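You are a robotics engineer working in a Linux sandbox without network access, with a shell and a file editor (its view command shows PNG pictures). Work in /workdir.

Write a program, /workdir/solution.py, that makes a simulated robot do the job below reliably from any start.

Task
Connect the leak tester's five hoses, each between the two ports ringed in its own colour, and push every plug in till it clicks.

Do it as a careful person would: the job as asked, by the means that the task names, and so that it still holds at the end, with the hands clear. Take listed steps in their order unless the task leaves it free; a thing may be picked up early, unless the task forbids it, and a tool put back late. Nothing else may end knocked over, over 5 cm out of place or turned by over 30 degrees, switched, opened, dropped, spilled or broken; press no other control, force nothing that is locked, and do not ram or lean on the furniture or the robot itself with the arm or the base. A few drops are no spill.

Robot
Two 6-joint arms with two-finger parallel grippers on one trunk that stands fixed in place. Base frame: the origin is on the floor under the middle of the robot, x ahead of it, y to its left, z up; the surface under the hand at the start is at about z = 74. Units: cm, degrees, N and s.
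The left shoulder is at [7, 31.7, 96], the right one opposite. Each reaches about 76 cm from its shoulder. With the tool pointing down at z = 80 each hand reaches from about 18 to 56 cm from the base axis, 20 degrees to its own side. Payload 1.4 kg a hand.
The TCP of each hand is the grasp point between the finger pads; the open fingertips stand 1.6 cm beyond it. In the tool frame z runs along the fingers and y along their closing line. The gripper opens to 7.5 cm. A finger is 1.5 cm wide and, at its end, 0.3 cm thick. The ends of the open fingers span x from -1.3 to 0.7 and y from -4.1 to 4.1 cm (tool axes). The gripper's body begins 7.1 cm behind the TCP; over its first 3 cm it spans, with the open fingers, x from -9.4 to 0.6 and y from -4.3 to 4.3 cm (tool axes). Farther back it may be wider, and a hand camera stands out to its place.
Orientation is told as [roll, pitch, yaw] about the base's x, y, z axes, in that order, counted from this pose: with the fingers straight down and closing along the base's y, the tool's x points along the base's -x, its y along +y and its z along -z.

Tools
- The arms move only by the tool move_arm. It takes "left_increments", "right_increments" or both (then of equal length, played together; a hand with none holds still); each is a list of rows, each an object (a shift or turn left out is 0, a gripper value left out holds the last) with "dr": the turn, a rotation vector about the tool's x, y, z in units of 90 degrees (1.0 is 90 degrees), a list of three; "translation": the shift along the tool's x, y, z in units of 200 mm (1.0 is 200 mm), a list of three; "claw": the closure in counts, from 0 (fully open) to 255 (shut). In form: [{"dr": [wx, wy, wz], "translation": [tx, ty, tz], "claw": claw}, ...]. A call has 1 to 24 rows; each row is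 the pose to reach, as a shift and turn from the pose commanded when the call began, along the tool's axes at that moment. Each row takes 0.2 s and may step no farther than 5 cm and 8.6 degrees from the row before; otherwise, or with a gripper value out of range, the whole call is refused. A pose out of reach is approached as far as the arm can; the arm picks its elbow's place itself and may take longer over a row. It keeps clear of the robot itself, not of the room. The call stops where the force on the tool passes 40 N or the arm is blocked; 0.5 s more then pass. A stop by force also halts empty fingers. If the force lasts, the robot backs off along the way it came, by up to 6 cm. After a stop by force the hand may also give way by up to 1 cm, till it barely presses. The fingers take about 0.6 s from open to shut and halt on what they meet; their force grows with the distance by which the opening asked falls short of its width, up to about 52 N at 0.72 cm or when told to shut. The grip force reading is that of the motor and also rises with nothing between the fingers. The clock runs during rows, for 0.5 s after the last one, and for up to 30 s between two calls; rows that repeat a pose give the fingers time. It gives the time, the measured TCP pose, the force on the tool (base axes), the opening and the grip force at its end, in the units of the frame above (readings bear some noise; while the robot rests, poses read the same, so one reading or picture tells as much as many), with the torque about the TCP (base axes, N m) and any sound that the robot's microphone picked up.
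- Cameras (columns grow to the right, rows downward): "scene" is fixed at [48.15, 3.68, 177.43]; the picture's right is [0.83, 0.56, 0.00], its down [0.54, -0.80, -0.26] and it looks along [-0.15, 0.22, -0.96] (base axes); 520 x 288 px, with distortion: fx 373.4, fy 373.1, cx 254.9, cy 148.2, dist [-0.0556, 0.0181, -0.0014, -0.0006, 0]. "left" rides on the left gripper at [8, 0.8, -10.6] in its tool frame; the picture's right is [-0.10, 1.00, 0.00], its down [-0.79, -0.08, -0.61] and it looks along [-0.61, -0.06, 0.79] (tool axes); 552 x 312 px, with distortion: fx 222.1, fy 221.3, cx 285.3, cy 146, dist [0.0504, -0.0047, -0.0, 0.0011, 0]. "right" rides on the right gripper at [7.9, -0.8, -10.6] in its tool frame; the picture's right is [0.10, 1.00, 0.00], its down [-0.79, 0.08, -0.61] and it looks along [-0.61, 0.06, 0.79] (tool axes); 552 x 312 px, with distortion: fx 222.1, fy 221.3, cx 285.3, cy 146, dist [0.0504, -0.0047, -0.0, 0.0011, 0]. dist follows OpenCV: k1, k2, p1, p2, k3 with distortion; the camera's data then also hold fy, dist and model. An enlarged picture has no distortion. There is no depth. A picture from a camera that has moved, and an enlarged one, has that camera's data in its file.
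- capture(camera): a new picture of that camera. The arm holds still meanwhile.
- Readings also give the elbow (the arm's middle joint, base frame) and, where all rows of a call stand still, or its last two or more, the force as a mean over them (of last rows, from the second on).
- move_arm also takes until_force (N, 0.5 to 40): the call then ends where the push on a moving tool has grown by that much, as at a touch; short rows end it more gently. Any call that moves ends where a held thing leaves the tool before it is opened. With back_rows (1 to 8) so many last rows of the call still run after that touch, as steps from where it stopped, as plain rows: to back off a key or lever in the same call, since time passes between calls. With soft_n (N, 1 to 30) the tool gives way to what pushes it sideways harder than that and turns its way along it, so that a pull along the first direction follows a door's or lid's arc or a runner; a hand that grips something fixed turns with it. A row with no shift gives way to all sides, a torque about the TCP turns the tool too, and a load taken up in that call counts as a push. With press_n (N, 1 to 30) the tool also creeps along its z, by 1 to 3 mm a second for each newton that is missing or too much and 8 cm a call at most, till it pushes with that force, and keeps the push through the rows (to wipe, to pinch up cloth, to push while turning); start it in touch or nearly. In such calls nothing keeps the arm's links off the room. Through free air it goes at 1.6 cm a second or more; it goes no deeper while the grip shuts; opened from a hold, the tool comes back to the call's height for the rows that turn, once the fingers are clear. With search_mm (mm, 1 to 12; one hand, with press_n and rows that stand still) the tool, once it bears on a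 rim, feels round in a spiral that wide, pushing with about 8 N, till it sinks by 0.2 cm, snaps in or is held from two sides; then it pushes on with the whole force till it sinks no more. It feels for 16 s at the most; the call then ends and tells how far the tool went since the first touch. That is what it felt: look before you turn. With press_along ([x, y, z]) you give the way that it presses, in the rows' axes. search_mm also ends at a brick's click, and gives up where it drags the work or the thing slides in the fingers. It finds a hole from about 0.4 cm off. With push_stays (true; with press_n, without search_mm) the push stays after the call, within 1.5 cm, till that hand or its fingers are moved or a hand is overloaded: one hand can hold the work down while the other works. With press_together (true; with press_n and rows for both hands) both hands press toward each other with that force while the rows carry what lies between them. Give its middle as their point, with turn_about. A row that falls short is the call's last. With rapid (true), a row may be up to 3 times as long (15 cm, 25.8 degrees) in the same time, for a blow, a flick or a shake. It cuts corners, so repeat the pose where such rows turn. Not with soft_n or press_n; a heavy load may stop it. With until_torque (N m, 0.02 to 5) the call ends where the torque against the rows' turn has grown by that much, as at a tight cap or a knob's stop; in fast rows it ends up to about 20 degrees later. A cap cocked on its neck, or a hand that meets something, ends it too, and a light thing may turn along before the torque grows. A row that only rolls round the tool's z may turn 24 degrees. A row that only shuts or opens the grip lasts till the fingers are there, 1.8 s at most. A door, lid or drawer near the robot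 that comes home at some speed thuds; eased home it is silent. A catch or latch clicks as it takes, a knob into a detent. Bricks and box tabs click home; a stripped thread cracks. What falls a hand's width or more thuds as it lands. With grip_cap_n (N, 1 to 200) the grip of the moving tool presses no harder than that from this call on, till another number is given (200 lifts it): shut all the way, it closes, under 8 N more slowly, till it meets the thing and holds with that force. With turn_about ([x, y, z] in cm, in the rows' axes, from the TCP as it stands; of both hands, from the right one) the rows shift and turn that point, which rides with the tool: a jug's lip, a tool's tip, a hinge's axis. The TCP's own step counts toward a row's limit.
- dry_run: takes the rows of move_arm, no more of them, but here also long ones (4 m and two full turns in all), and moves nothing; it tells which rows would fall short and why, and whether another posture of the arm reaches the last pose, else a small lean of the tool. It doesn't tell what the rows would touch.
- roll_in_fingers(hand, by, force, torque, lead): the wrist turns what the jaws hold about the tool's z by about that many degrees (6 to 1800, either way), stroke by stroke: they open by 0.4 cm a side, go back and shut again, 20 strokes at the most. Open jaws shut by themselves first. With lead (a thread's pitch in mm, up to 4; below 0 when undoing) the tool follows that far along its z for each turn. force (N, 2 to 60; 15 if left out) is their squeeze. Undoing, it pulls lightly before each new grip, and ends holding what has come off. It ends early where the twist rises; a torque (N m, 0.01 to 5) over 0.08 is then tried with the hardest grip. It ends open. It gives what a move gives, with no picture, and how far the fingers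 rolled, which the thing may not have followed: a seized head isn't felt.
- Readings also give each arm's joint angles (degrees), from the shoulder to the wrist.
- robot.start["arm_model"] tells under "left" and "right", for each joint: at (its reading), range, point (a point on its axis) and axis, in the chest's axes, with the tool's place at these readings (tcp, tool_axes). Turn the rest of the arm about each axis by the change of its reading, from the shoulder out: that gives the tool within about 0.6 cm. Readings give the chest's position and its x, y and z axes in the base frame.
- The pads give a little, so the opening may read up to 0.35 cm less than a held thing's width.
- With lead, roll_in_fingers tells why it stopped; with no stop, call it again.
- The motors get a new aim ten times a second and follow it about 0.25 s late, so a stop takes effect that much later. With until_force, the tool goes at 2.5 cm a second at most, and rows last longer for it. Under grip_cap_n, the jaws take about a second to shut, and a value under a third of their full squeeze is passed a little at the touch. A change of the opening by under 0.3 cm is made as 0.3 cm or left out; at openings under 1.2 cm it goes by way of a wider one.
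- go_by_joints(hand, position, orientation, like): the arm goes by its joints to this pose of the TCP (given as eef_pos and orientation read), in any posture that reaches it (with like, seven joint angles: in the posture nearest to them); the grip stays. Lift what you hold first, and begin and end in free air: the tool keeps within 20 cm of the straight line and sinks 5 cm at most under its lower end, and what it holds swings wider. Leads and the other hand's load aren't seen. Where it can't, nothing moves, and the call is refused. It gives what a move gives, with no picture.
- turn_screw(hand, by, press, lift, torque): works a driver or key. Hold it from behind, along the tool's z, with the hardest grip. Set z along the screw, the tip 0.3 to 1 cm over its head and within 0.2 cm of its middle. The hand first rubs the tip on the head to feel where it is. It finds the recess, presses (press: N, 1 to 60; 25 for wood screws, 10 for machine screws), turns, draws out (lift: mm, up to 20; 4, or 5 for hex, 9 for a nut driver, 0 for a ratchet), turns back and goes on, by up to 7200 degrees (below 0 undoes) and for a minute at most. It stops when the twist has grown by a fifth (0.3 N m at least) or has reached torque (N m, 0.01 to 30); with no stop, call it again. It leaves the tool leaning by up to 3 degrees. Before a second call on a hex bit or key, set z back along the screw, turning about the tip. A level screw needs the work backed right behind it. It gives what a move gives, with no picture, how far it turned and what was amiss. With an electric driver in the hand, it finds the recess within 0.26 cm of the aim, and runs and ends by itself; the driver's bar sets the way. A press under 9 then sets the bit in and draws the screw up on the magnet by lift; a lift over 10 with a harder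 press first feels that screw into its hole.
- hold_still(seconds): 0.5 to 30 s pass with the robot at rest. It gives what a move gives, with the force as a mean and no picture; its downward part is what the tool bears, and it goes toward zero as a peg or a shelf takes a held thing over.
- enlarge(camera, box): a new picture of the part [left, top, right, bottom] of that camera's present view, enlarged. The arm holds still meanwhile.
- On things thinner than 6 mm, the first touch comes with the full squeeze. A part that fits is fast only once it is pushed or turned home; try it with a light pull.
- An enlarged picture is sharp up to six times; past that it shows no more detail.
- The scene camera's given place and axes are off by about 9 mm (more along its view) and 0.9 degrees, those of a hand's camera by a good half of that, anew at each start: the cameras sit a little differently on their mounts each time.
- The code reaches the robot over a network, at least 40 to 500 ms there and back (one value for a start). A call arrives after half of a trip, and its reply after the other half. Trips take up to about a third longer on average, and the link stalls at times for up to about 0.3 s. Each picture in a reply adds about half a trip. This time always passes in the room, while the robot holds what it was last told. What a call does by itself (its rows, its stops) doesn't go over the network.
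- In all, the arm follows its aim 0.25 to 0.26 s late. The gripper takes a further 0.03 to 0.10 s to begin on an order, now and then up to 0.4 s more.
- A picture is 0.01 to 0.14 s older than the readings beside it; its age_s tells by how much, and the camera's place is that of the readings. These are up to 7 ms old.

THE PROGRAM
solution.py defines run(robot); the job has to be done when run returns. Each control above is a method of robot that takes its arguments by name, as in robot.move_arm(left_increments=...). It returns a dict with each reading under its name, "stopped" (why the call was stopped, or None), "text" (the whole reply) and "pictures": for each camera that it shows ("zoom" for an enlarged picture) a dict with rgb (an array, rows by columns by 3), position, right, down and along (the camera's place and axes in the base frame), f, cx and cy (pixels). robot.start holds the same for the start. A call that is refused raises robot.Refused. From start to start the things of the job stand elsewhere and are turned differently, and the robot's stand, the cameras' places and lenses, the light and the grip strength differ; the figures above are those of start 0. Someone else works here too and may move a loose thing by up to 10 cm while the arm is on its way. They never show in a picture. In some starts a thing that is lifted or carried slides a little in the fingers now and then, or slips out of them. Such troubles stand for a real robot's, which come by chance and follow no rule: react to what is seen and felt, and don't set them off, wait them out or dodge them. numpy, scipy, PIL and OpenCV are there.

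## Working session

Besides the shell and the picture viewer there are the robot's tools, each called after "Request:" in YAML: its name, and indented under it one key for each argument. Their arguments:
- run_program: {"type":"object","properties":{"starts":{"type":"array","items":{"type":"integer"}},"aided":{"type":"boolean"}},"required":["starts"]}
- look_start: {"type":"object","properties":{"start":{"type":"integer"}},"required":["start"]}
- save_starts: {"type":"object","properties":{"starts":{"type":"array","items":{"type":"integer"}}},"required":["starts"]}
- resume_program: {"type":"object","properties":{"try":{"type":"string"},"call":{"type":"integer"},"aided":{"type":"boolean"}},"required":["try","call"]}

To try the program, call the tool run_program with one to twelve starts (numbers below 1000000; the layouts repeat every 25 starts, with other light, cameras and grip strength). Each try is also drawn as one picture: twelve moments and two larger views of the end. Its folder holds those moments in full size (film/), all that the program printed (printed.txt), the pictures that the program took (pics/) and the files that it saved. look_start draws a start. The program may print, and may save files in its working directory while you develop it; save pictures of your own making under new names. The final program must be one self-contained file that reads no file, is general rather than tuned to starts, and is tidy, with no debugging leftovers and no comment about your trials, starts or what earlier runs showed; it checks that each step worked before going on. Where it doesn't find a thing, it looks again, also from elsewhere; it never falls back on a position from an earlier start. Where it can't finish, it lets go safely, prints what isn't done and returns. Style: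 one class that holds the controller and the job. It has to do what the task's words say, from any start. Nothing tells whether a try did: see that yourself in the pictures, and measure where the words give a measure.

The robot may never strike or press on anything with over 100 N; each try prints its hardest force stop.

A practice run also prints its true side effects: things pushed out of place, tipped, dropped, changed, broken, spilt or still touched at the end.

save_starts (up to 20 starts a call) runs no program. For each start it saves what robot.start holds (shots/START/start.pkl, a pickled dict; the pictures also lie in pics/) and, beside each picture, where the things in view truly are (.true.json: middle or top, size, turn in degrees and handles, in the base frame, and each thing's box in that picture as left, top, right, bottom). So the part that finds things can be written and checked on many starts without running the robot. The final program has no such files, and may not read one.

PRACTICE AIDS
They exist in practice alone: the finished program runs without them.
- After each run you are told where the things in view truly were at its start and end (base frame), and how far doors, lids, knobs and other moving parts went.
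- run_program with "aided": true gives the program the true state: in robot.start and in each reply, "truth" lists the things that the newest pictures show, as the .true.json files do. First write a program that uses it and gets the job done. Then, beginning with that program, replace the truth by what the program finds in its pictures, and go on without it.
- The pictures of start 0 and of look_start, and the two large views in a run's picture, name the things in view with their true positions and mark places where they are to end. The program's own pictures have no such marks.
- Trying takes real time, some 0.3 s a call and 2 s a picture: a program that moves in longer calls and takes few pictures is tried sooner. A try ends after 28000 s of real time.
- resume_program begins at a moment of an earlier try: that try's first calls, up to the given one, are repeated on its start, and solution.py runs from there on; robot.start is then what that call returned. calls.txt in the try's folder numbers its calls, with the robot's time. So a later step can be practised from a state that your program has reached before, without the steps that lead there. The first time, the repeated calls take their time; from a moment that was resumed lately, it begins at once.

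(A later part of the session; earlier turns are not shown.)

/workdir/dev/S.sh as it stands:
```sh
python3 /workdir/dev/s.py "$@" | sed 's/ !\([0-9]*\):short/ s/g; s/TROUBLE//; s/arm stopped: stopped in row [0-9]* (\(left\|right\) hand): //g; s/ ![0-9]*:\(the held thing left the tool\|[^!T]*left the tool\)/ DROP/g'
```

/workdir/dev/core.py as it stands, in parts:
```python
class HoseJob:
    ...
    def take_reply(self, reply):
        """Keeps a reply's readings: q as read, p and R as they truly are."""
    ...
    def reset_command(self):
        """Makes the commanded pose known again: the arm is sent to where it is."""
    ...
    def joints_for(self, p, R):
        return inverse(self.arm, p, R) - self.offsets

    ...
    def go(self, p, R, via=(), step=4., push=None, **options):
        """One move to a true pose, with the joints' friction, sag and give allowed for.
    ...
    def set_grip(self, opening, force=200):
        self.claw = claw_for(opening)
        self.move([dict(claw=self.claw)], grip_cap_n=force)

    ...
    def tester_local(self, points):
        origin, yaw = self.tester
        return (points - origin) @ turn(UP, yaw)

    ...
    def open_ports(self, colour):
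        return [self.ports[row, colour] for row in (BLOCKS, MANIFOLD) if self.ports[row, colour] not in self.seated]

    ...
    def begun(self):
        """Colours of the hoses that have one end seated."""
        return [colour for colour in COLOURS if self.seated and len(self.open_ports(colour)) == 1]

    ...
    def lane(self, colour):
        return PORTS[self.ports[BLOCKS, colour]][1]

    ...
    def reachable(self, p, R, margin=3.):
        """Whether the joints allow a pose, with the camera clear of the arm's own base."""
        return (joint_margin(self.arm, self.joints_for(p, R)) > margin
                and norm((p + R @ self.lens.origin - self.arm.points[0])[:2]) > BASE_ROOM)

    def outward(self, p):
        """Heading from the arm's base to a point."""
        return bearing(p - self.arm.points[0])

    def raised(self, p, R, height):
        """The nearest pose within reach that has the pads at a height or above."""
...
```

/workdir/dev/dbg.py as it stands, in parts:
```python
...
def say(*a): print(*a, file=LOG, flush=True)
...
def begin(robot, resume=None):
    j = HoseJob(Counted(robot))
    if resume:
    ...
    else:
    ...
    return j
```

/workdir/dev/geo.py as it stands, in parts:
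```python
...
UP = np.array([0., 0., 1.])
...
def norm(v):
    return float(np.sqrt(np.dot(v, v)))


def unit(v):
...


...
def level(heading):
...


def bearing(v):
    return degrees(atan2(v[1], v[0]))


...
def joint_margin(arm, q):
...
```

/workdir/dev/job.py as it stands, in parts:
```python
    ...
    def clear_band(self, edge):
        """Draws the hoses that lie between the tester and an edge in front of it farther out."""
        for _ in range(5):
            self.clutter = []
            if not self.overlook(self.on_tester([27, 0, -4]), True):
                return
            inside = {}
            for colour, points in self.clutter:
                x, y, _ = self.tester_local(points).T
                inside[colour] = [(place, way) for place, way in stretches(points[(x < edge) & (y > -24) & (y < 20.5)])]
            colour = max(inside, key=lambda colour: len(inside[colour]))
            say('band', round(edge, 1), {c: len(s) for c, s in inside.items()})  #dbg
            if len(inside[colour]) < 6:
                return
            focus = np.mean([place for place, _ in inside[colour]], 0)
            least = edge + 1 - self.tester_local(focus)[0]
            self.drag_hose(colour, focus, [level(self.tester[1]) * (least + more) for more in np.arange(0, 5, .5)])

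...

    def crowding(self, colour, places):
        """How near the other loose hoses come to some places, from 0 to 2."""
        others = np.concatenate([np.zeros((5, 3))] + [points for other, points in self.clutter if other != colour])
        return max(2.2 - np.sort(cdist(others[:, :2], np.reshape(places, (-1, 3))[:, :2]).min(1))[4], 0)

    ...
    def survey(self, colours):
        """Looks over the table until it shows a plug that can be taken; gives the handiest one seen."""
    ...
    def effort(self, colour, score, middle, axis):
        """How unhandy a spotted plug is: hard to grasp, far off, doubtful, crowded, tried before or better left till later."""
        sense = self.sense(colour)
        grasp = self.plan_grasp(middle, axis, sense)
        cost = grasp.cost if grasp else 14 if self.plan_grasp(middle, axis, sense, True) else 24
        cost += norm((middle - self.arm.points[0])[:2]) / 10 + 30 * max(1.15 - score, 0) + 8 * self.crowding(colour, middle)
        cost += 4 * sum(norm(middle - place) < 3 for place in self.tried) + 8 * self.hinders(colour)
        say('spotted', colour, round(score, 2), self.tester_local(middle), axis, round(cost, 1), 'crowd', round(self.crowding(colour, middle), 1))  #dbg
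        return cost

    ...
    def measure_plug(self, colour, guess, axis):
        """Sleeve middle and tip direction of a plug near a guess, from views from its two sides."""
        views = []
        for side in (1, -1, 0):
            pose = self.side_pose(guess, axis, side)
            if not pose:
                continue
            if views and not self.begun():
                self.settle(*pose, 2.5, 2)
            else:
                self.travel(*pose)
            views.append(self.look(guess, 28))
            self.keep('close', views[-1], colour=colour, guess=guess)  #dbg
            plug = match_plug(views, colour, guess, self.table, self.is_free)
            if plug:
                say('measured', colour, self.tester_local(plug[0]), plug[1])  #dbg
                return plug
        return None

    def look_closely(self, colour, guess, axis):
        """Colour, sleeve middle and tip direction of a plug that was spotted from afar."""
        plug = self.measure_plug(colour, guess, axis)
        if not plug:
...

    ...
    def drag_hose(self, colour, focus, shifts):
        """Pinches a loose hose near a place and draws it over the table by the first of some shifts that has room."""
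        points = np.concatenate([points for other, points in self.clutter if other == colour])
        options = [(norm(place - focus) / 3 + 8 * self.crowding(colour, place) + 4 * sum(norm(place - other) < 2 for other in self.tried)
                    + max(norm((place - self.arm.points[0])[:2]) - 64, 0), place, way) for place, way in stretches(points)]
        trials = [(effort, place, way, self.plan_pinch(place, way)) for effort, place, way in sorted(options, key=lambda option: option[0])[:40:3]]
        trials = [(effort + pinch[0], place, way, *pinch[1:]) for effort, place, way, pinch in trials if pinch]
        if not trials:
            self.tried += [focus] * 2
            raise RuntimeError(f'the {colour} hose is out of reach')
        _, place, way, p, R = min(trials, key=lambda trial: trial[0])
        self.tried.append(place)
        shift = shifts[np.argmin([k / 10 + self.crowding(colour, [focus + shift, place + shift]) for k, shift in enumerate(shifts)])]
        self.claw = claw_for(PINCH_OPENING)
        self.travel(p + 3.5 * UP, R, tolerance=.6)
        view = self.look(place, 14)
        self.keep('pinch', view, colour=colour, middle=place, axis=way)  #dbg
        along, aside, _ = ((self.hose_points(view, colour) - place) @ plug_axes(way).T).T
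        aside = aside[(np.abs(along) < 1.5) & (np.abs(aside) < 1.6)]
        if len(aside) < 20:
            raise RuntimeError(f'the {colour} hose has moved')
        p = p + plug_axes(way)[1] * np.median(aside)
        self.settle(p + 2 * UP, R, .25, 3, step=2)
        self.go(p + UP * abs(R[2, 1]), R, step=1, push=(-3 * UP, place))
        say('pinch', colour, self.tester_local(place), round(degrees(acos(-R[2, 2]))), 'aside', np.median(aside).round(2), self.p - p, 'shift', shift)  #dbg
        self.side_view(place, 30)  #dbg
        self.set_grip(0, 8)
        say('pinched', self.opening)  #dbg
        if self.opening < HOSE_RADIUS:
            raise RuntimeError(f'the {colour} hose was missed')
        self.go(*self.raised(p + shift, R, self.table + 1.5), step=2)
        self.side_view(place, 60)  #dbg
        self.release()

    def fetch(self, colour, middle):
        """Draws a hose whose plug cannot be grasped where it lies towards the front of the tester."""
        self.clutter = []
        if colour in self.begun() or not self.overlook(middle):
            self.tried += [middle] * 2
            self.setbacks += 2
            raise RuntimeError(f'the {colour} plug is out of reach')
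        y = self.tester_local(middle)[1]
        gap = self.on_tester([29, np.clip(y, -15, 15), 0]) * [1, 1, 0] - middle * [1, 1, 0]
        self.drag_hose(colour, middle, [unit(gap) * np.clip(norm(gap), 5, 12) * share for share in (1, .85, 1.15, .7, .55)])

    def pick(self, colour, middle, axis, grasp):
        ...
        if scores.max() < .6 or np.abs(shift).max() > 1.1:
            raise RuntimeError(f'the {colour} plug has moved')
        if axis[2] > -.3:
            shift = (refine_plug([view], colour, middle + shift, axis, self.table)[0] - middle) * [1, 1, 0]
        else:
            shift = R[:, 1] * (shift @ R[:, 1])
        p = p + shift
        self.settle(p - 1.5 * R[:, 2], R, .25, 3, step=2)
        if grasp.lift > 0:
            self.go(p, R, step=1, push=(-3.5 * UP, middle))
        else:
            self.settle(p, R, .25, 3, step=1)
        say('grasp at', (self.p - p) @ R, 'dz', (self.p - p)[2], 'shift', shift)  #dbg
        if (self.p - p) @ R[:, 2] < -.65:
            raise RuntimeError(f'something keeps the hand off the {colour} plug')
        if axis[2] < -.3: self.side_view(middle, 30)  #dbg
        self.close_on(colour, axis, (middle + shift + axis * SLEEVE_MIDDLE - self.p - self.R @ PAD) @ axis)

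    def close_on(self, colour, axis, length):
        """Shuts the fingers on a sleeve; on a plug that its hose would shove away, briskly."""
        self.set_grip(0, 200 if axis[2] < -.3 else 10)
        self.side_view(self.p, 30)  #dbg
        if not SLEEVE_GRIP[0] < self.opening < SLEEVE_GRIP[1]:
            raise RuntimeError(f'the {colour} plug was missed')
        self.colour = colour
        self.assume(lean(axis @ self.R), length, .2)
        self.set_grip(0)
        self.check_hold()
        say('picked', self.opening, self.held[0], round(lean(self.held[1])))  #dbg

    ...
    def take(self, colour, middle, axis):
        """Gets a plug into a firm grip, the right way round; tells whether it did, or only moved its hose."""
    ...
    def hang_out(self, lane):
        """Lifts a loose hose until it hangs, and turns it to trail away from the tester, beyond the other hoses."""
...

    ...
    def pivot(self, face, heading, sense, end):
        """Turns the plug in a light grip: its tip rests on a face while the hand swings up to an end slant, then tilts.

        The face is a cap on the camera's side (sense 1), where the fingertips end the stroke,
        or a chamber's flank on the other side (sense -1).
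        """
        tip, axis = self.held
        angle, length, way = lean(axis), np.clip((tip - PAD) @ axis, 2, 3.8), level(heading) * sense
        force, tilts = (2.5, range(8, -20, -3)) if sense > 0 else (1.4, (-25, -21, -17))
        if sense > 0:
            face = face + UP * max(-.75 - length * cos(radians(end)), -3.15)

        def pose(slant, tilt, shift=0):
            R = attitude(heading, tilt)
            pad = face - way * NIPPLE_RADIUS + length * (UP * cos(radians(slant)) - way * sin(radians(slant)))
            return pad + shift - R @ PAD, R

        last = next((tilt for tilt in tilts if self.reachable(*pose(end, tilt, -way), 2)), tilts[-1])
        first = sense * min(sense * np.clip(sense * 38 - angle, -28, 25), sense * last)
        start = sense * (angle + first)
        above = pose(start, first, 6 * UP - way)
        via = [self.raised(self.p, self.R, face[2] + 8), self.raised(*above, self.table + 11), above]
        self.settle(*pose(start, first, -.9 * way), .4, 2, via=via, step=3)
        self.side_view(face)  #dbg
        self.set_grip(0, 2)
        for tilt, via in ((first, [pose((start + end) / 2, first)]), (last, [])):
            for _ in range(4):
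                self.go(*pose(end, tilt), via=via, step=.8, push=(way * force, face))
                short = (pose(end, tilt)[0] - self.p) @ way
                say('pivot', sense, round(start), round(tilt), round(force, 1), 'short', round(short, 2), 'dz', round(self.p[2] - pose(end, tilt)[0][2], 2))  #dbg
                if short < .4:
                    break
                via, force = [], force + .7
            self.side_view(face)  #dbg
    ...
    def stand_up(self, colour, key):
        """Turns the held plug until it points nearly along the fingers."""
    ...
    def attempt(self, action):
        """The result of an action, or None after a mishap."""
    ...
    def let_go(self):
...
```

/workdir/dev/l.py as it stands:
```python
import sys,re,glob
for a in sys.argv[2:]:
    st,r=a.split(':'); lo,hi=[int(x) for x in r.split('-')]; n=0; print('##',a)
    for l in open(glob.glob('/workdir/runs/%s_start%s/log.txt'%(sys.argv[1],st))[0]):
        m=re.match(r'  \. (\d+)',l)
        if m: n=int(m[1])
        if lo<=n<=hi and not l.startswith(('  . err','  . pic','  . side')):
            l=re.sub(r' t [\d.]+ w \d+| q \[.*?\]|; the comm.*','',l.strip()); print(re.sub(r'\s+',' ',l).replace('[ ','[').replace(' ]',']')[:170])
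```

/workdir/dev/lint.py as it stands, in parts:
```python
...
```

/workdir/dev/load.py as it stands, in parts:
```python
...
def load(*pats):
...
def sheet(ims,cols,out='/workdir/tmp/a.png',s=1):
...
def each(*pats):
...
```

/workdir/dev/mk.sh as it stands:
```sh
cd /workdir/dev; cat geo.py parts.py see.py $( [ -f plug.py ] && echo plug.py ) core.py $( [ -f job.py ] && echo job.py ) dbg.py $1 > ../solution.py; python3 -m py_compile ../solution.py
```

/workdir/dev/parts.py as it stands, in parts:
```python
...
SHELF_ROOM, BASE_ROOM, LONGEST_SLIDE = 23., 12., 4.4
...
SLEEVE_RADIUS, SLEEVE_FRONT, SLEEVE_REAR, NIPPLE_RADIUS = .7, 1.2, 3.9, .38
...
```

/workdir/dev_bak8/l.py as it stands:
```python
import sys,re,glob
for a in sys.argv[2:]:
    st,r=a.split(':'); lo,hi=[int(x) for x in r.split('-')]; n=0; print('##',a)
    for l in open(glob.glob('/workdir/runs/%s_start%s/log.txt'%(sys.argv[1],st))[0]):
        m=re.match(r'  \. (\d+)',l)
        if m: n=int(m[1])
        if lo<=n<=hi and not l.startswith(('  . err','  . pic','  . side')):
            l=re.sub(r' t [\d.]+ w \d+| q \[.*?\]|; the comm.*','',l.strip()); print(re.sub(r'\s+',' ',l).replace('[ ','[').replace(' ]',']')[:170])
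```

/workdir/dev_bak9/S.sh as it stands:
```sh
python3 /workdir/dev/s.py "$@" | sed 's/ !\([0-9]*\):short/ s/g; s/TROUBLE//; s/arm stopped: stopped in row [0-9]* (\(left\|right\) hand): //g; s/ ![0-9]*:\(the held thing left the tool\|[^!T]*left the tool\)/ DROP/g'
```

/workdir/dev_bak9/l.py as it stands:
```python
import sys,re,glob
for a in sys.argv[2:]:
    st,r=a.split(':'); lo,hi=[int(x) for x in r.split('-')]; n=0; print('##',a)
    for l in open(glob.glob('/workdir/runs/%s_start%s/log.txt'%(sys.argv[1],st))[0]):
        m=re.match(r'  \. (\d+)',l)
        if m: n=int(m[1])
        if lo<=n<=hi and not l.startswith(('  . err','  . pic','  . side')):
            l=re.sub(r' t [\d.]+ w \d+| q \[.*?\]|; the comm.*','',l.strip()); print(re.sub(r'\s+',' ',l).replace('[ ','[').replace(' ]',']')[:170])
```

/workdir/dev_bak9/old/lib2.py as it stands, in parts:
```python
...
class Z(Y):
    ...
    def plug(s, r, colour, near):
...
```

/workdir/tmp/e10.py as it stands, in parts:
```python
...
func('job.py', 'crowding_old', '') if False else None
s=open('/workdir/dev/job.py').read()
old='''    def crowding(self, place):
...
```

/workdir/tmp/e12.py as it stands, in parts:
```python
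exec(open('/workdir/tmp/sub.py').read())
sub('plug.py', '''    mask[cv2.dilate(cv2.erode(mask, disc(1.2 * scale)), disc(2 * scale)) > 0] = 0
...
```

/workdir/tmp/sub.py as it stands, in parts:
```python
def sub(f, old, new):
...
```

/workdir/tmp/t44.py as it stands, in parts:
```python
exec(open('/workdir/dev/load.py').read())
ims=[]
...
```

View /workdir/tmp/a.png

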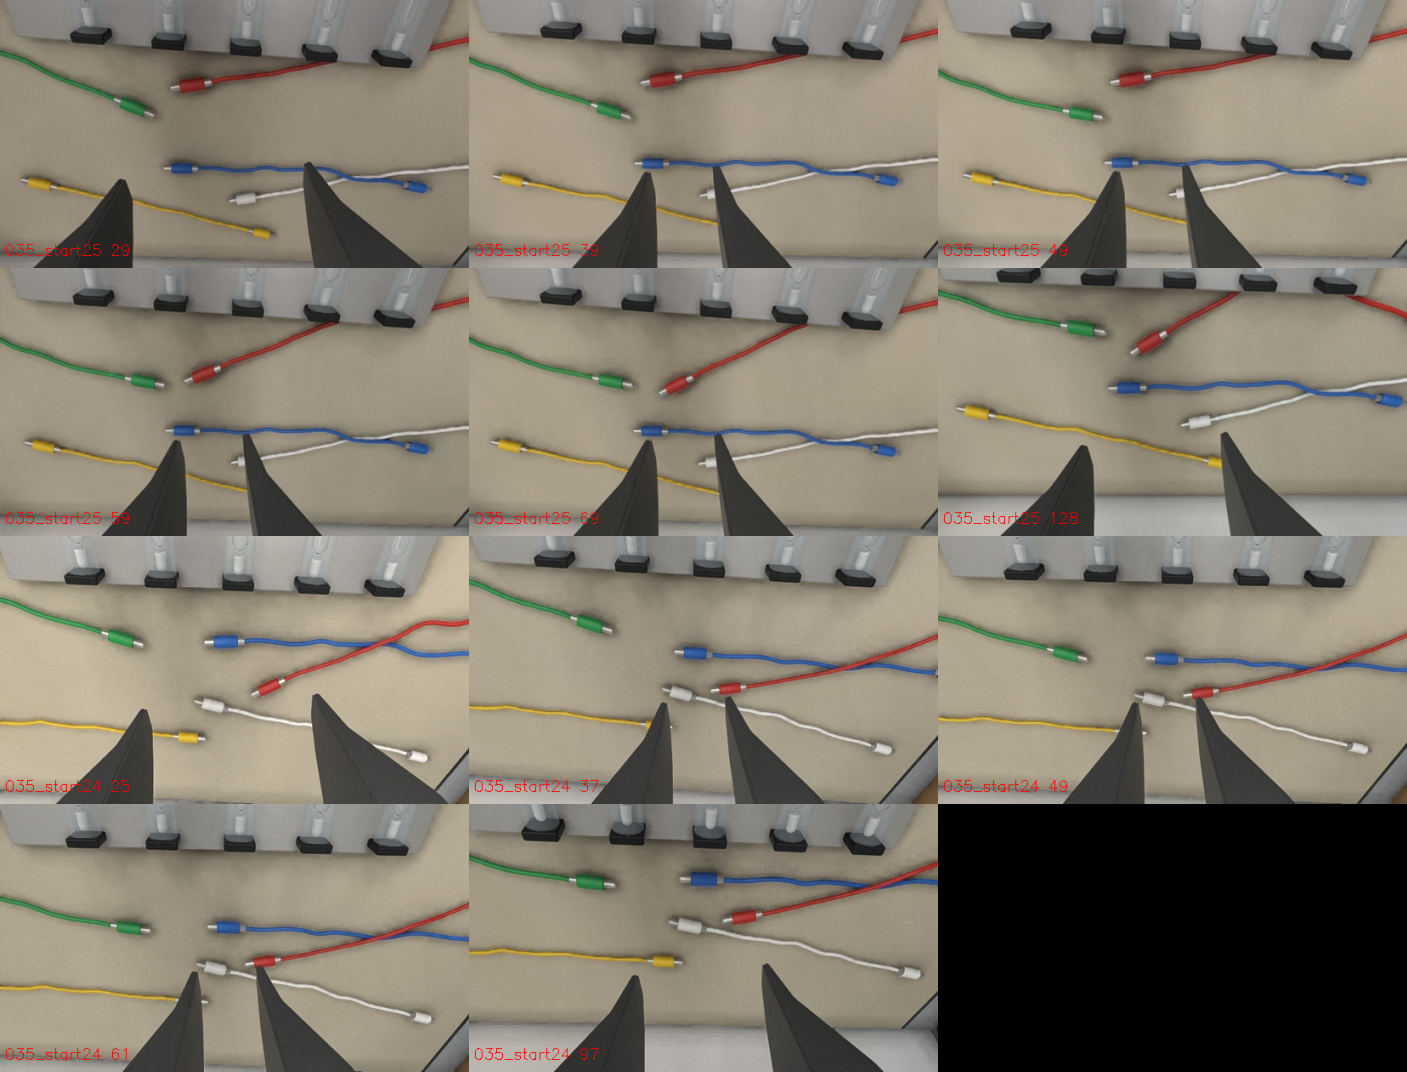

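```bash
cd /workdir; python3 dev/l.py 035 25:50-80 | cut -c1-130 | grep -v "spotted\|err" ; sh dev/S.sh '032_start0' 0 200; for s in 5 17 19 22 21 10; do sh dev/S.sh "03[2-4]_start$s" 0 130 | cut -c1-420; done; sh dev/S.sh '034_start30' 0 130;  sh dev/S.sh '034_start42' 0 130; sh dev/S.sh '034_start47' 0 130
```

```text
## 25:50-80
. 50 pad [23.31 2.24 -0.41] lag [0.3 -0.1 0.6] F [-0.3, -1.5, 0.5] op 2.64 left joints allow a turn about the tool's z of: [30.0, 
. 52 pad [22.98 2.23 -2.03] lag [0.2 -0. 0.4] F [-0.4, -0.1, 1.1] op 2.64 left joints allow a turn about the tool's z of: [30.0, -
. 53 pad [22.93 1.98 -4.4] lag [0.7 0. 0.6] F [-2.1, 0.8, 3.6] op 2.64 left joints allow a turn about the tool's z of: [30.0, -210
pinch red [23.4 2.34 -4.2] 0 aside -0.29 [-0.2 -0.23 -0.4] shift [4.48 -0.15 0.]
. 54 pad [22.94 2.09 -4.38] lag [0.8 0.1 0.7] F [0.1, -0.6, 3.2] op 0.44 left joints allow a turn about the tool's z of: [30.0, -2
pinched 0.44
. 55 pad [25.72 3.1 -3.38] lag [-1.8 1. -0.] F [-3.9, 2.9, -1.0] op 0.44 left joints allow a turn about the tool's z of: [30.0, -2
. 56 pad [26.99 2.41 -3.26] lag [-0.6 0.3 0.1] F [-1.8, 0.7, 0.1] op 2.65 left joints allow a turn about the tool's z of: [30.0, -
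. 57 pad [26.85 2.34 2.49] lag [-0.4 -0. -0.8] F [0.9, -1.2, -0.6] op 2.65 left joints allow a turn about the tool's z of: [30.0, 
. 58 pad [20.4 -2.11 19.51] lag [-0.1 -0.1 -0.5] F [-0.1, -0.7, -0.9] op 2.65 left joints allow a turn about the tool's z of: [120
band 26.6 {'red': 65, 'yellow': 0, 'green': 0, 'blue': 0, 'white': 0}
. 60 pad [24.04 4.3 -0.4] lag [0.2 0. 0.6] F [0.2, 0.0, 1.0] op 2.65 left joints allow a turn about the tool's z of: [40.0, -200.0
. 62 pad [23.8 4.23 -2.03] lag [0.2 0. 0.4] F [-1.4, -0.1, 0.7] op 2.65 left joints allow a turn about the tool's z of: [40.0, -20
. 63 pad [23.48 4.04 -4.4] lag [0.4 0.1 0.7] F [0.5, -1.0, 4.5] op 2.64 left joints allow a turn about the tool's z of: [40.0, -20
pinch red [24.11 4.44 -4.2] 0 aside -0.2 [-0.47 -0.24 -0.4] shift [3.59 -0.12 0.]
. 64 pad [23.64 4.11 -4.4] lag [0.5 0.2 0.7] F [-0.3, 0.1, 3.6] op 0.44 left joints allow a turn about the tool's z of: [40.0, -20
pinched 0.44
. 65 pad [25.49 4.95 -3.41] lag [-1.9 0.8 -0.] F [-5.7, 2.7, -0.6] op 0.44 left joints allow a turn about the tool's z of: [40.0, 
. 66 pad [27.05 4.41 -3.27] lag [-0.4 0.2 0.1] F [-0.5, 0.1, 0.7] op 2.64 left joints allow a turn about the tool's z of: [40.0, -
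. 67 pad [26.83 4.38 2.52] lag [-0.5 0. -0.8] F [0.8, -0.4, -0.6] op 2.64 left joints allow a turn about the tool's z of: [40.0, -
. 68 pad [20.49 -1.92 19.42] lag [-0. 0.1 -0.6] F [-1.7, 0.3, -1.1] op 2.64 left joints allow a turn about the tool's z of: [120.0
band 26.6 {'red': 78, 'yellow': 0, 'green': 0, 'blue': 0, 'white': 0}
. 70 pad [26.14 1.78 -0.45] lag [0.3 0. 0.6] F [0.7, -0.3, 0.2] op 2.64 left joints allow a turn about the tool's z of: [230.0, -1
. 72 pad [25.88 1.86 -1.95] lag [0.3 -0. 0.6] F [-0.1, -0.1, -0.5] op 2.64 left joints allow a turn about the tool's z of: [230.0,
. 73 pad [25.12 1.76 -4.39] lag [0.3 -0.1 0.8] F [-1.2, 0.6, 3.1] op 2.92 left joints allow a turn about the tool's z of: [230.0, 
pinch red [26.18 1.84 -4.2] 0 aside -0.23 [-0.8 0. -0.39] shift [3.51 -0.12 0.]
. 74 pad [25.55 1.96 -4.42] lag [0.7 0.1 0.8] F [-0.6, 0.4, 4.6] op 0.44 left joints allow a turn about the tool's z of: [230.0, -
pinched 0.44
. 75 pad [27.35 2.84 -3.79] lag [-2.1 1.4 -0.4] F [-4.0, 3.5, -0.9] op 0.44 left joints allow a turn about the tool's z of: [230.0
. 76 pad [29.15 1.69 -3.31] lag [-0.4 0.2 0.] F [-0.8, 0.0, 0.6] op 2.65 left joints allow a turn about the tool's z of: [230.0, -
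. 77 pad [29.01 1.57 2.45] lag [-0.5 0. -0.8] F [-0.1, -0.5, -0.2] op 2.65 left joints allow a turn about the tool's z of: [230.0,
. 78 pad [29.14 1.6 2.64] lag [-0.3 0.1 -0.6] F [-0.4, 0.1, -0.8] op 5.64 left joints allow a turn about the tool's z of: [230.0, 
. 79 pad [9.06 -13.98 3.39] lag [0. 0.1 0.3] F [0.3, 0.1, 1.4] op 5.64 left joints allow a turn about the tool's z of: [140.0, -10
. 80 pad [9.43 -14.05 3.24] lag [-0.1 0.1 0.1] F [0.3, 0.1, 0.4] op 5.64 left joints allow a turn about the tool's z of: [130.0, -
#### 032_start0 R[25,-5 h-78 d0] fetch->29,-3 rg-0.4 follow(1.3,-0.7,3.1) follow(1.5,-0.0,-3.8) follow(1.6,-0.6,4.0)
95(0) B[31,-7 h-88 d0] φ66 C C φ14 φ14 OK21
134(1) B[30,-15 h-2 d39] F F φ12 φ13~ x g0.4 x g0.6 φ9 x g-0.3 OK21
196(2)
#### 032_start5 G[25,-17 h91 d0] fetch->27,-21 rg-0.3 follow(2.0,1.2,-4.8)
63(0) W[28,-14 h-105 d0] φ65 C C φ14 φ13 OK21
108(1) W[29,1 h11 d45] F F0.5 F
#### 033_start5 {'stopped': None, 'text': "left hand would fall short: row 1, 2, 3, 4, 5, 6, 7, 8, 9, 10, 11, 12, 13 (row 1: t 24 19 87b 87b 87b 87b 87b 87b 87b 87b 87b 87b 24 21 87b 87b 84b 85b 85b 86b 83b 85b 84b 85b 24 23 87b 86b 76b -- -- 81b -- 82b 77b -- 31.7 19 87b 86b 87b 87b 87b 87b 87b 87b 87b 87b 31.7 21 87b 80b 84b 85b 85b 86b 83b 85b 84b 85b 31.7 23 87b 77b 76b -- -- 81b -- 82b 77b -- 39 19 80b 86b 87b 8
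#### 032_start17 follow(2.6,1.6,-6.5)
45(0) B[25,2 h-90 d0] DROP T61:he
66(0) Y[30,-6 h88 d3] at(0.2,0.1,-0.5) φ72 C DROP T93:h
98(0) R[29,19 h125 d0] c4 φ75 C C φ16 φ16
#### 032_start19 G[25,-3 h87 d0] fetch->29,6 rg0.0 follow(2.8,-1.7,7.1) follow(0.8,0.3,-2.0)
81(0) R[27,-1 h-89 d0] φ65 C C φ3 φ3 x g-0.5 OK21
#### 032_start21 follow(1.3,-0.8,3.6)
47(0) G[26,-11 h105 d0] φ64 C C φ26 φ26 OK21
94(1) G[30,15 h6 d39] c4 F F φ10 φ10 s x
#### 034_start30 band 26.1 {'red': 0.0, 'yellow': 0.0, 'green': 6.8, 'blue': 4.0, 'white': -1.5} G[25,-17 h91 d0] laid out [30.76 14.12 -1.42] band 26.1 {'red': 0.0, 'yellow': 0.0, 'green': 0.0, 'blue': 3.8, 'white': -2.2} B[26,-7 h-88 d0] laid out [30.54 2.19 -1.38] band 26.1 {'red': 0.0, 'yellow': 0.0, 'green': 0.0, 'blue': 10.8, 'white': -1.5} B[34,-9 h70 d6] laid out [30.59 2.27 -1.52] band 26.1 {'red': 0.0, 'yellow': 0.0, 'green': 0.0, 'white': -2.5} follow(2.4,1.5,-6.0) follow(0.8,-0.3,2.4)
#### 034_start42 band 27.2 {'red': 0.0, 'yellow': 0.0, 'green': 0.0, 'blue': 0.0, 'white': -3.0} follow(3.0,1.9,-7.5) follow(1.1,-0.5,3.4)
61(0) Y[28,-8 h92 d-2] back(0.3,-0.1,0.7) at(0.2,0.3,-0.7) T74:something keeps hand off yellow plug
78(0) B[24,2 h-87 d0] φ73 C C φ14 φ14 OK21
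124(1) B[27,-18 h-28 d46]
#### 034_start47 band 26.0 {'red': 0.0, 'yellow': 0.0, 'green': 8.8, 'blue': 10.0, 'white': -1.1} B[24,5 h-80 d0] laid out [30.45 14.15 -1.28] band 26.0 {'red': 0.0, 'yellow': 0.0, 'green': 9.0, 'blue': 10.6, 'white': -1.4} B[33,6 h86 d0] laid out [30.71 14.08 -1.52] band 26.0 {'red': 0.0, 'yellow': 0.0, 'green': 9.0, 'white': -1.7} G[26,-10 h77 d0] laid out [30.74 20.14 -1.39] band 26.0 {'red': 0.0, 'yellow': 0.0, 'green': 0.0, 'white': -1.9} follow(2.3,-1.4,6.0) follow(1.9,1.2,-5.0)
116(0) G[23,-12 h-102 d0]
```

```bash
cd /workdir; cat > tmp/t45.py <<'EOF'
exec(open('/workdir/dev/load.py').read())
ims=[];done=set()
for d in sorted(glob.glob('/workdir/runs/03*/data.pkl'))[::-1]:
    run=d.split('/')[-2]; L=int(run.split('start')[1])%25
    if L in done: continue
    for v in each(run):
        if v.tag=='survey':
            im=np.ascontiguousarray(np.uint8(v.rgb)); cv2.putText(im,'L%d %s x%.0f'%(L,v.run,v.tester[0][0]),(5,300),0,.9,(255,0,0),2); ims.append((L,im)); done.add(L); break
sheet([i for _,i in sorted(ims,key=lambda x:x[0])],5,s=.6)
EOF
python3 tmp/t45.py
```

```text
(no output)
```

View /workdir/tmp/a.png

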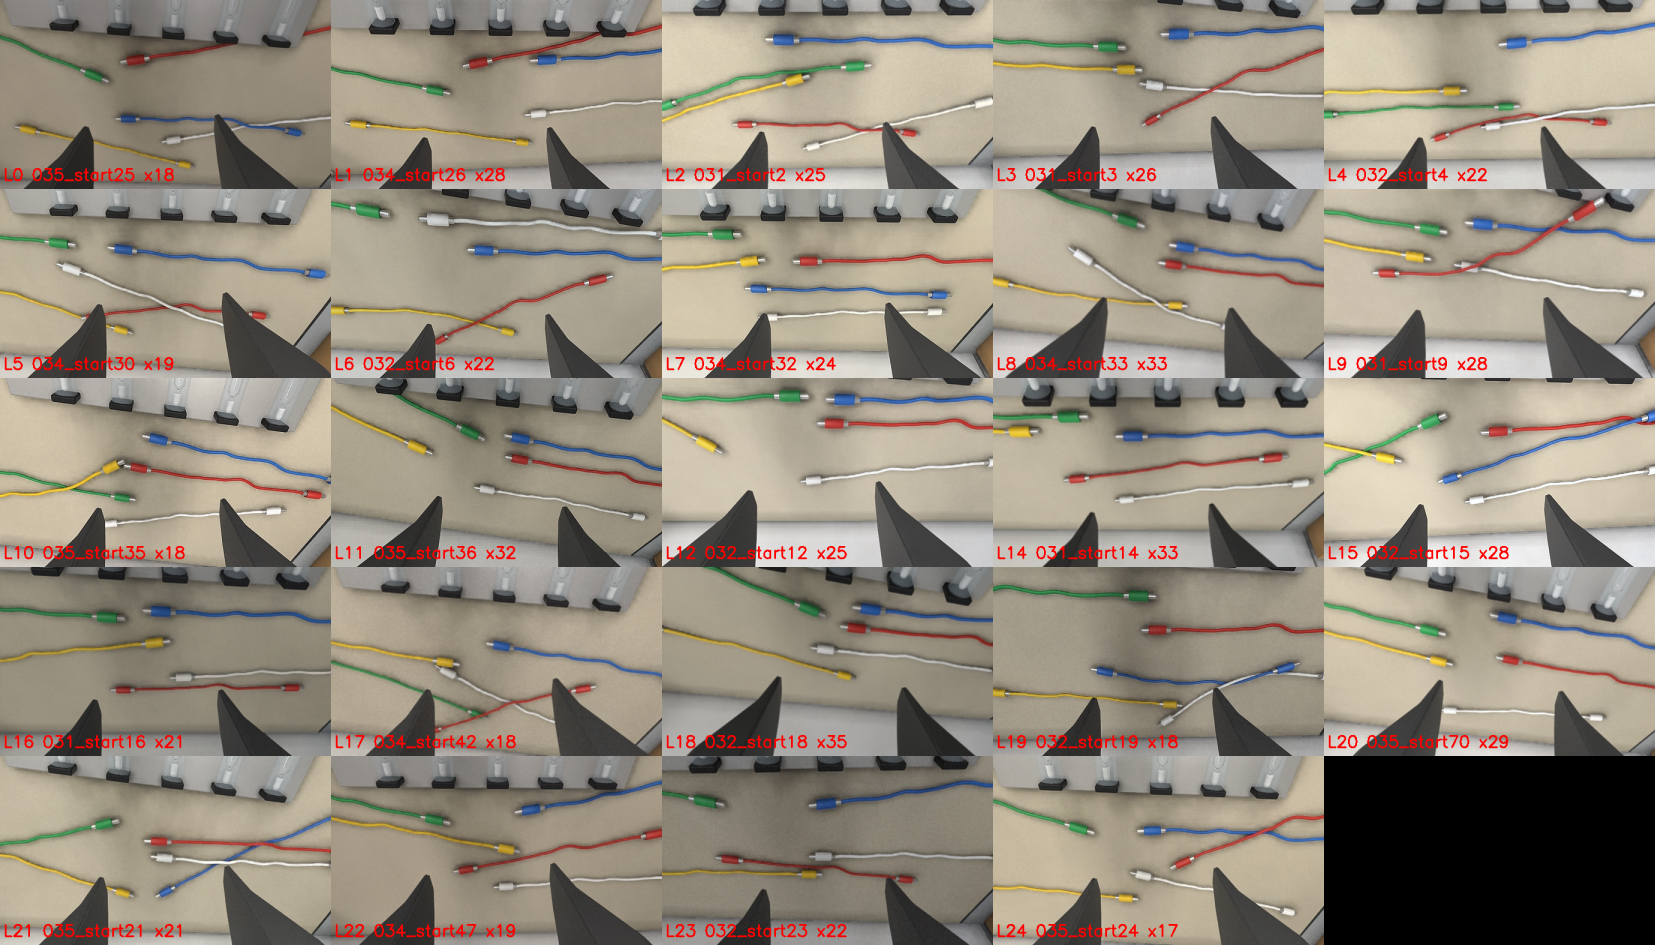

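```bash
cd /workdir; cat > tmp/e13.py <<'EOF'
exec(open('/workdir/tmp/sub.py').read())
sub('job.py', '''        if grasp.lift > 0:
            self.go(p, R, step=1, push=(-3.5 * UP, middle))
''', '''        if grasp.lift > 0:
            self.touch_table(p + .35 * R[:, 2], R)
''')
sub('job.py', '''    def close_on(self, colour, axis, length):''', '''    def touch_table(self, p, R):
        """Goes to a pose with the fingertips on the table; far out, where the arm is soft, it also leans on them."""
        self.go(p, R, step=1)
        if self.radius(p) > 48:
            self.go(p, R, step=1, push=(-1.5 * UP, p))

    def close_on(self, colour, axis, length):''')
sub('core.py', '''    def outward(self, p):''', '''    def radius(self, p):
        """Distance from the arm's base to a point, seen from above."""
        return norm((p - self.arm.points[0])[:2])

    def outward(self, p):''')
sub('core.py', '''and norm((p + R @ self.lens.origin - self.arm.points[0])[:2]) > BASE_ROOM)''', '''and self.radius(p + R @ self.lens.origin) > BASE_ROOM)''')
sub('core.py', '''        return (joint_margin(self.arm, self.joints_for(p, R)) > margin
                and self.radius(p + R @ self.lens.origin) > BASE_ROOM)''', '''        return joint_margin(self.arm, self.joints_for(p, R)) > margin and self.radius(p + R @ self.lens.origin) > BASE_ROOM''')
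s=open('/workdir/dev/job.py').read()
s=s.replace("norm((middle - self.arm.points[0])[:2])","self.radius(middle)").replace("norm((place - self.arm.points[0])[:2])","self.radius(place)")
open('/workdir/dev/job.py','w').write(s)
sub('job.py', '''        self.go(p + UP * abs(R[2, 1]), R, step=1, push=(-3 * UP, place))
''', '''        self.touch_table(p + UP * (abs(R[2, 1]) - .35), R)
''')
sub('job.py', '''        self.go(*self.raised(p + shift, R, self.table + 1.5), step=2)
''', '''        goal, R = self.raised(p + shift, R, self.table + 2)
        self.go(goal, R, step=2)
        for force in (4, 8, 11):
            if (goal - self.p) @ unit(shift) > 1.2:
                self.set_grip(0, 25)
                self.go(goal, R, step=2, push=(force * unit(shift), goal))
                say('tug', force, goal - self.p)  #dbg
        self.go(self.p, R)
''')
sub('job.py', '''        for _ in range(5):
            self.clutter = []
''', '''        dragged = []
        for _ in range(7):
            self.clutter = []
''')
sub('job.py', '''            least = edge + 1 - self.tester_local(focus)[0]
''', '''            least = edge + 1.5 - self.tester_local(focus)[0] + 2 * dragged.count(colour)
            dragged.append(colour)
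''')
sub('job.py', '''    def crowding(self, colour, places):
        """How near the other loose hoses come to some places, from 0 to 2."""''', '''    def crowding(self, colour, places, room=2.2):
        """How far the other loose hoses reach into the room around some places."""''')
sub('job.py', "return max(2.2 - np.sort(", "return max(room - np.sort(")
sub('job.py', "k / 10 + self.crowding(colour, [focus + shift, place + shift])", "k / 10 + self.crowding(colour, [focus + shift, place + shift], 3.2)")
sub('job.py', '''        self.clutter = []
        if colour in self.begun() or''', '''        self.clutter = [(other, points) for other, points in self.clutter if other != colour]
        if colour in self.begun() or''')
sub('job.py', "np.clip(norm(gap), 5, 12) * share for share in (1, .85, 1.15, .7, .55)", "np.clip(norm(gap), 5, 10) * share for share in (1, .85, 1.15, .7, 1.3, .55)")
sub('job.py', '''            if plug:
                say('measured', colour, self.tester_local(plug[0]), plug[1])  #dbg
                return plug
        return None
''', '''            if plug:
                middle, axis = plug
                say('measured', colour, self.tester_local(plug[0]), plug[1])  #dbg
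                if self.radius(middle) > 56 and middle[2] < self.table + 1.5 and colour not in self.begun():
                    return np.r_[middle[:2], self.table + SLEEVE_RADIUS], level(bearing(axis))
                return plug
        return None
''')
sub('job.py', '''        """Sleeve middle and tip direction of a plug near a guess, from views from its two sides."""''', '''        """Sleeve middle and tip direction of a plug near a guess, from views from its two sides.

        Far out the views differ too little to show a slight tilt, so there a loose plug is taken to lie flat.
        """''')
sub('job.py', '''        force, tilts = (2.5, range(8, -20, -3)) if sense > 0 else (1.4, (-25, -21, -17))
''', '''        force, tilts = (2.5, range(8, -20, -3)) if sense > 0 else (1.4, (-25, -21, -17))
        force *= 1 + .2 * (self.light_grip - 2)
''')
sub('job.py', '''        self.side_view(face)  #dbg
        self.set_grip(0, 2)
''', '''        self.side_view(face)  #dbg
        self.set_grip(0, self.light_grip)
''')
sub('core.py', "        self.clutter = []\n", "        self.light_grip = 2\n        self.clutter = []\n")
EOF
python3 tmp/e13.py; cat > dev/x8.py <<'EOF'
def run(robot):
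    global SIDE
    j = begin(robot, resume=('034_start25', 597))
    SIDE = True
    j.light_grip = 4.5
    j.take_reply(robot.start)
    def one():
        j.reset_command(); j.mark()
        colour, middle, axis = j.look_closely(*j.survey(['red']))
        j.take(colour, middle, axis); j.hang_out(j.lane(colour))
        j.stand_up(colour, j.open_ports(colour)[0])
        return True
    try:
        for _ in range(2):
            if j.attempt(one): break
            j.let_go()
    except Exception: say(traceback.format_exc())
EOF
sh dev/mk.sh x8.py; python3 dev/lint.py; ls runs/034_start25/state_597.pkl
```

```text
undefined attrs {'trace', 'keep', 'seen', 'mark', 'side_view'} unused methods {'__init__', 'work'}
unused globals {'time', 'run'}
runs/034_start25/state_597.pkl
```

Request:
resume_program:
  try: "034_start25"
  call: 597
  aided: true

```text
start 25: the program ran to its end; ended at 937 s after 86 calls; force stops 0; side effects: none; picture: runs/036_start25/film.png
truly, at the start (base frame, cm): blue hose middle [53.2, 45.0, 74.5]; blue plug middle [54.7, 61.2, 74.7], turned -11.0 degrees; blue plug middle [53.2, 28.7, 74.7], turned -177.0 degrees; red hose middle [38.8, 46.3, 74.4]; red plug middle [35.3, 62.2, 74.7], turned 34.0 degrees; red plug middle [42.2, 30.4, 74.7], turned -169.0 degrees; white hose middle [54.0, 53.3, 74.4]; white plug middle [50.6, 69.3, 74.7], turned -170.0 degrees; white plug middle [58.1, 37.5, 74.7], turned 13.0 degrees; green hose middle [39.0, 8.9, 74.4]; green plug middle [45.1, 24.1, 74.7], turned -21.0 degrees; green plug middle [33.0, -6.2, 74.7], turned -18.0 degrees; yellow hose middle [60.9, 25.2, 74.4]; yellow plug middle [65.1, 41.0, 74.7], turned -15.0 degrees; yellow plug middle [56.7, 9.4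, 74.7], turned 165.0 degrees; leak tester middle [26.7, 34.2, 76.9], turned -91.0 degrees
truly, at the end (base frame, cm): blue hose middle [23.1, 22.7, 85.6]; blue plug middle [22.4, 28.4, 79.7], turned -66.0 degrees; blue plug middle [30.1, 21.6, 80.7], turned 150.0 degrees; red hose middle [49.2, 47.6, 75.0]; red plug middle [56.7, 35.6, 74.7], turned -105.0 degrees; red plug middle [39.9, 57.4, 74.7], turned 100.0 degrees; white hose middle [27.5, 28.2, 88.1]; white plug middle [22.7, 21.4, 79.7], turned 115.0 degrees; white plug middle [29.6, 35.6, 80.7], turned 176.0 degrees; green hose middle [27.6, 42.7, 87.0]; green plug middle [29.1, 49.7, 80.7], turned -11.0 degrees; green plug middle [22.1, 35.4, 79.7], turned -72.0 degrees; yellow hose middle [64.0, 23.8, 74.4]; yellow plug middle [68.3, 39.4, 74.7], turned 172.0 degrees; yellow plug middle [56.7, 9.4, 74.7], turned -30.0 degrees; leak tester middle [31.2, 33.9, 76.8], turned -88.0 degrees
Setback: the arm stopped: stopped in row 4 (left hand): the held thing left the tool; the commanded pose is now the measured one
Setback: the arm stopped: stopped in row 9 (left hand): the held thing left the tool; the commanded pose is now the measured one
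```

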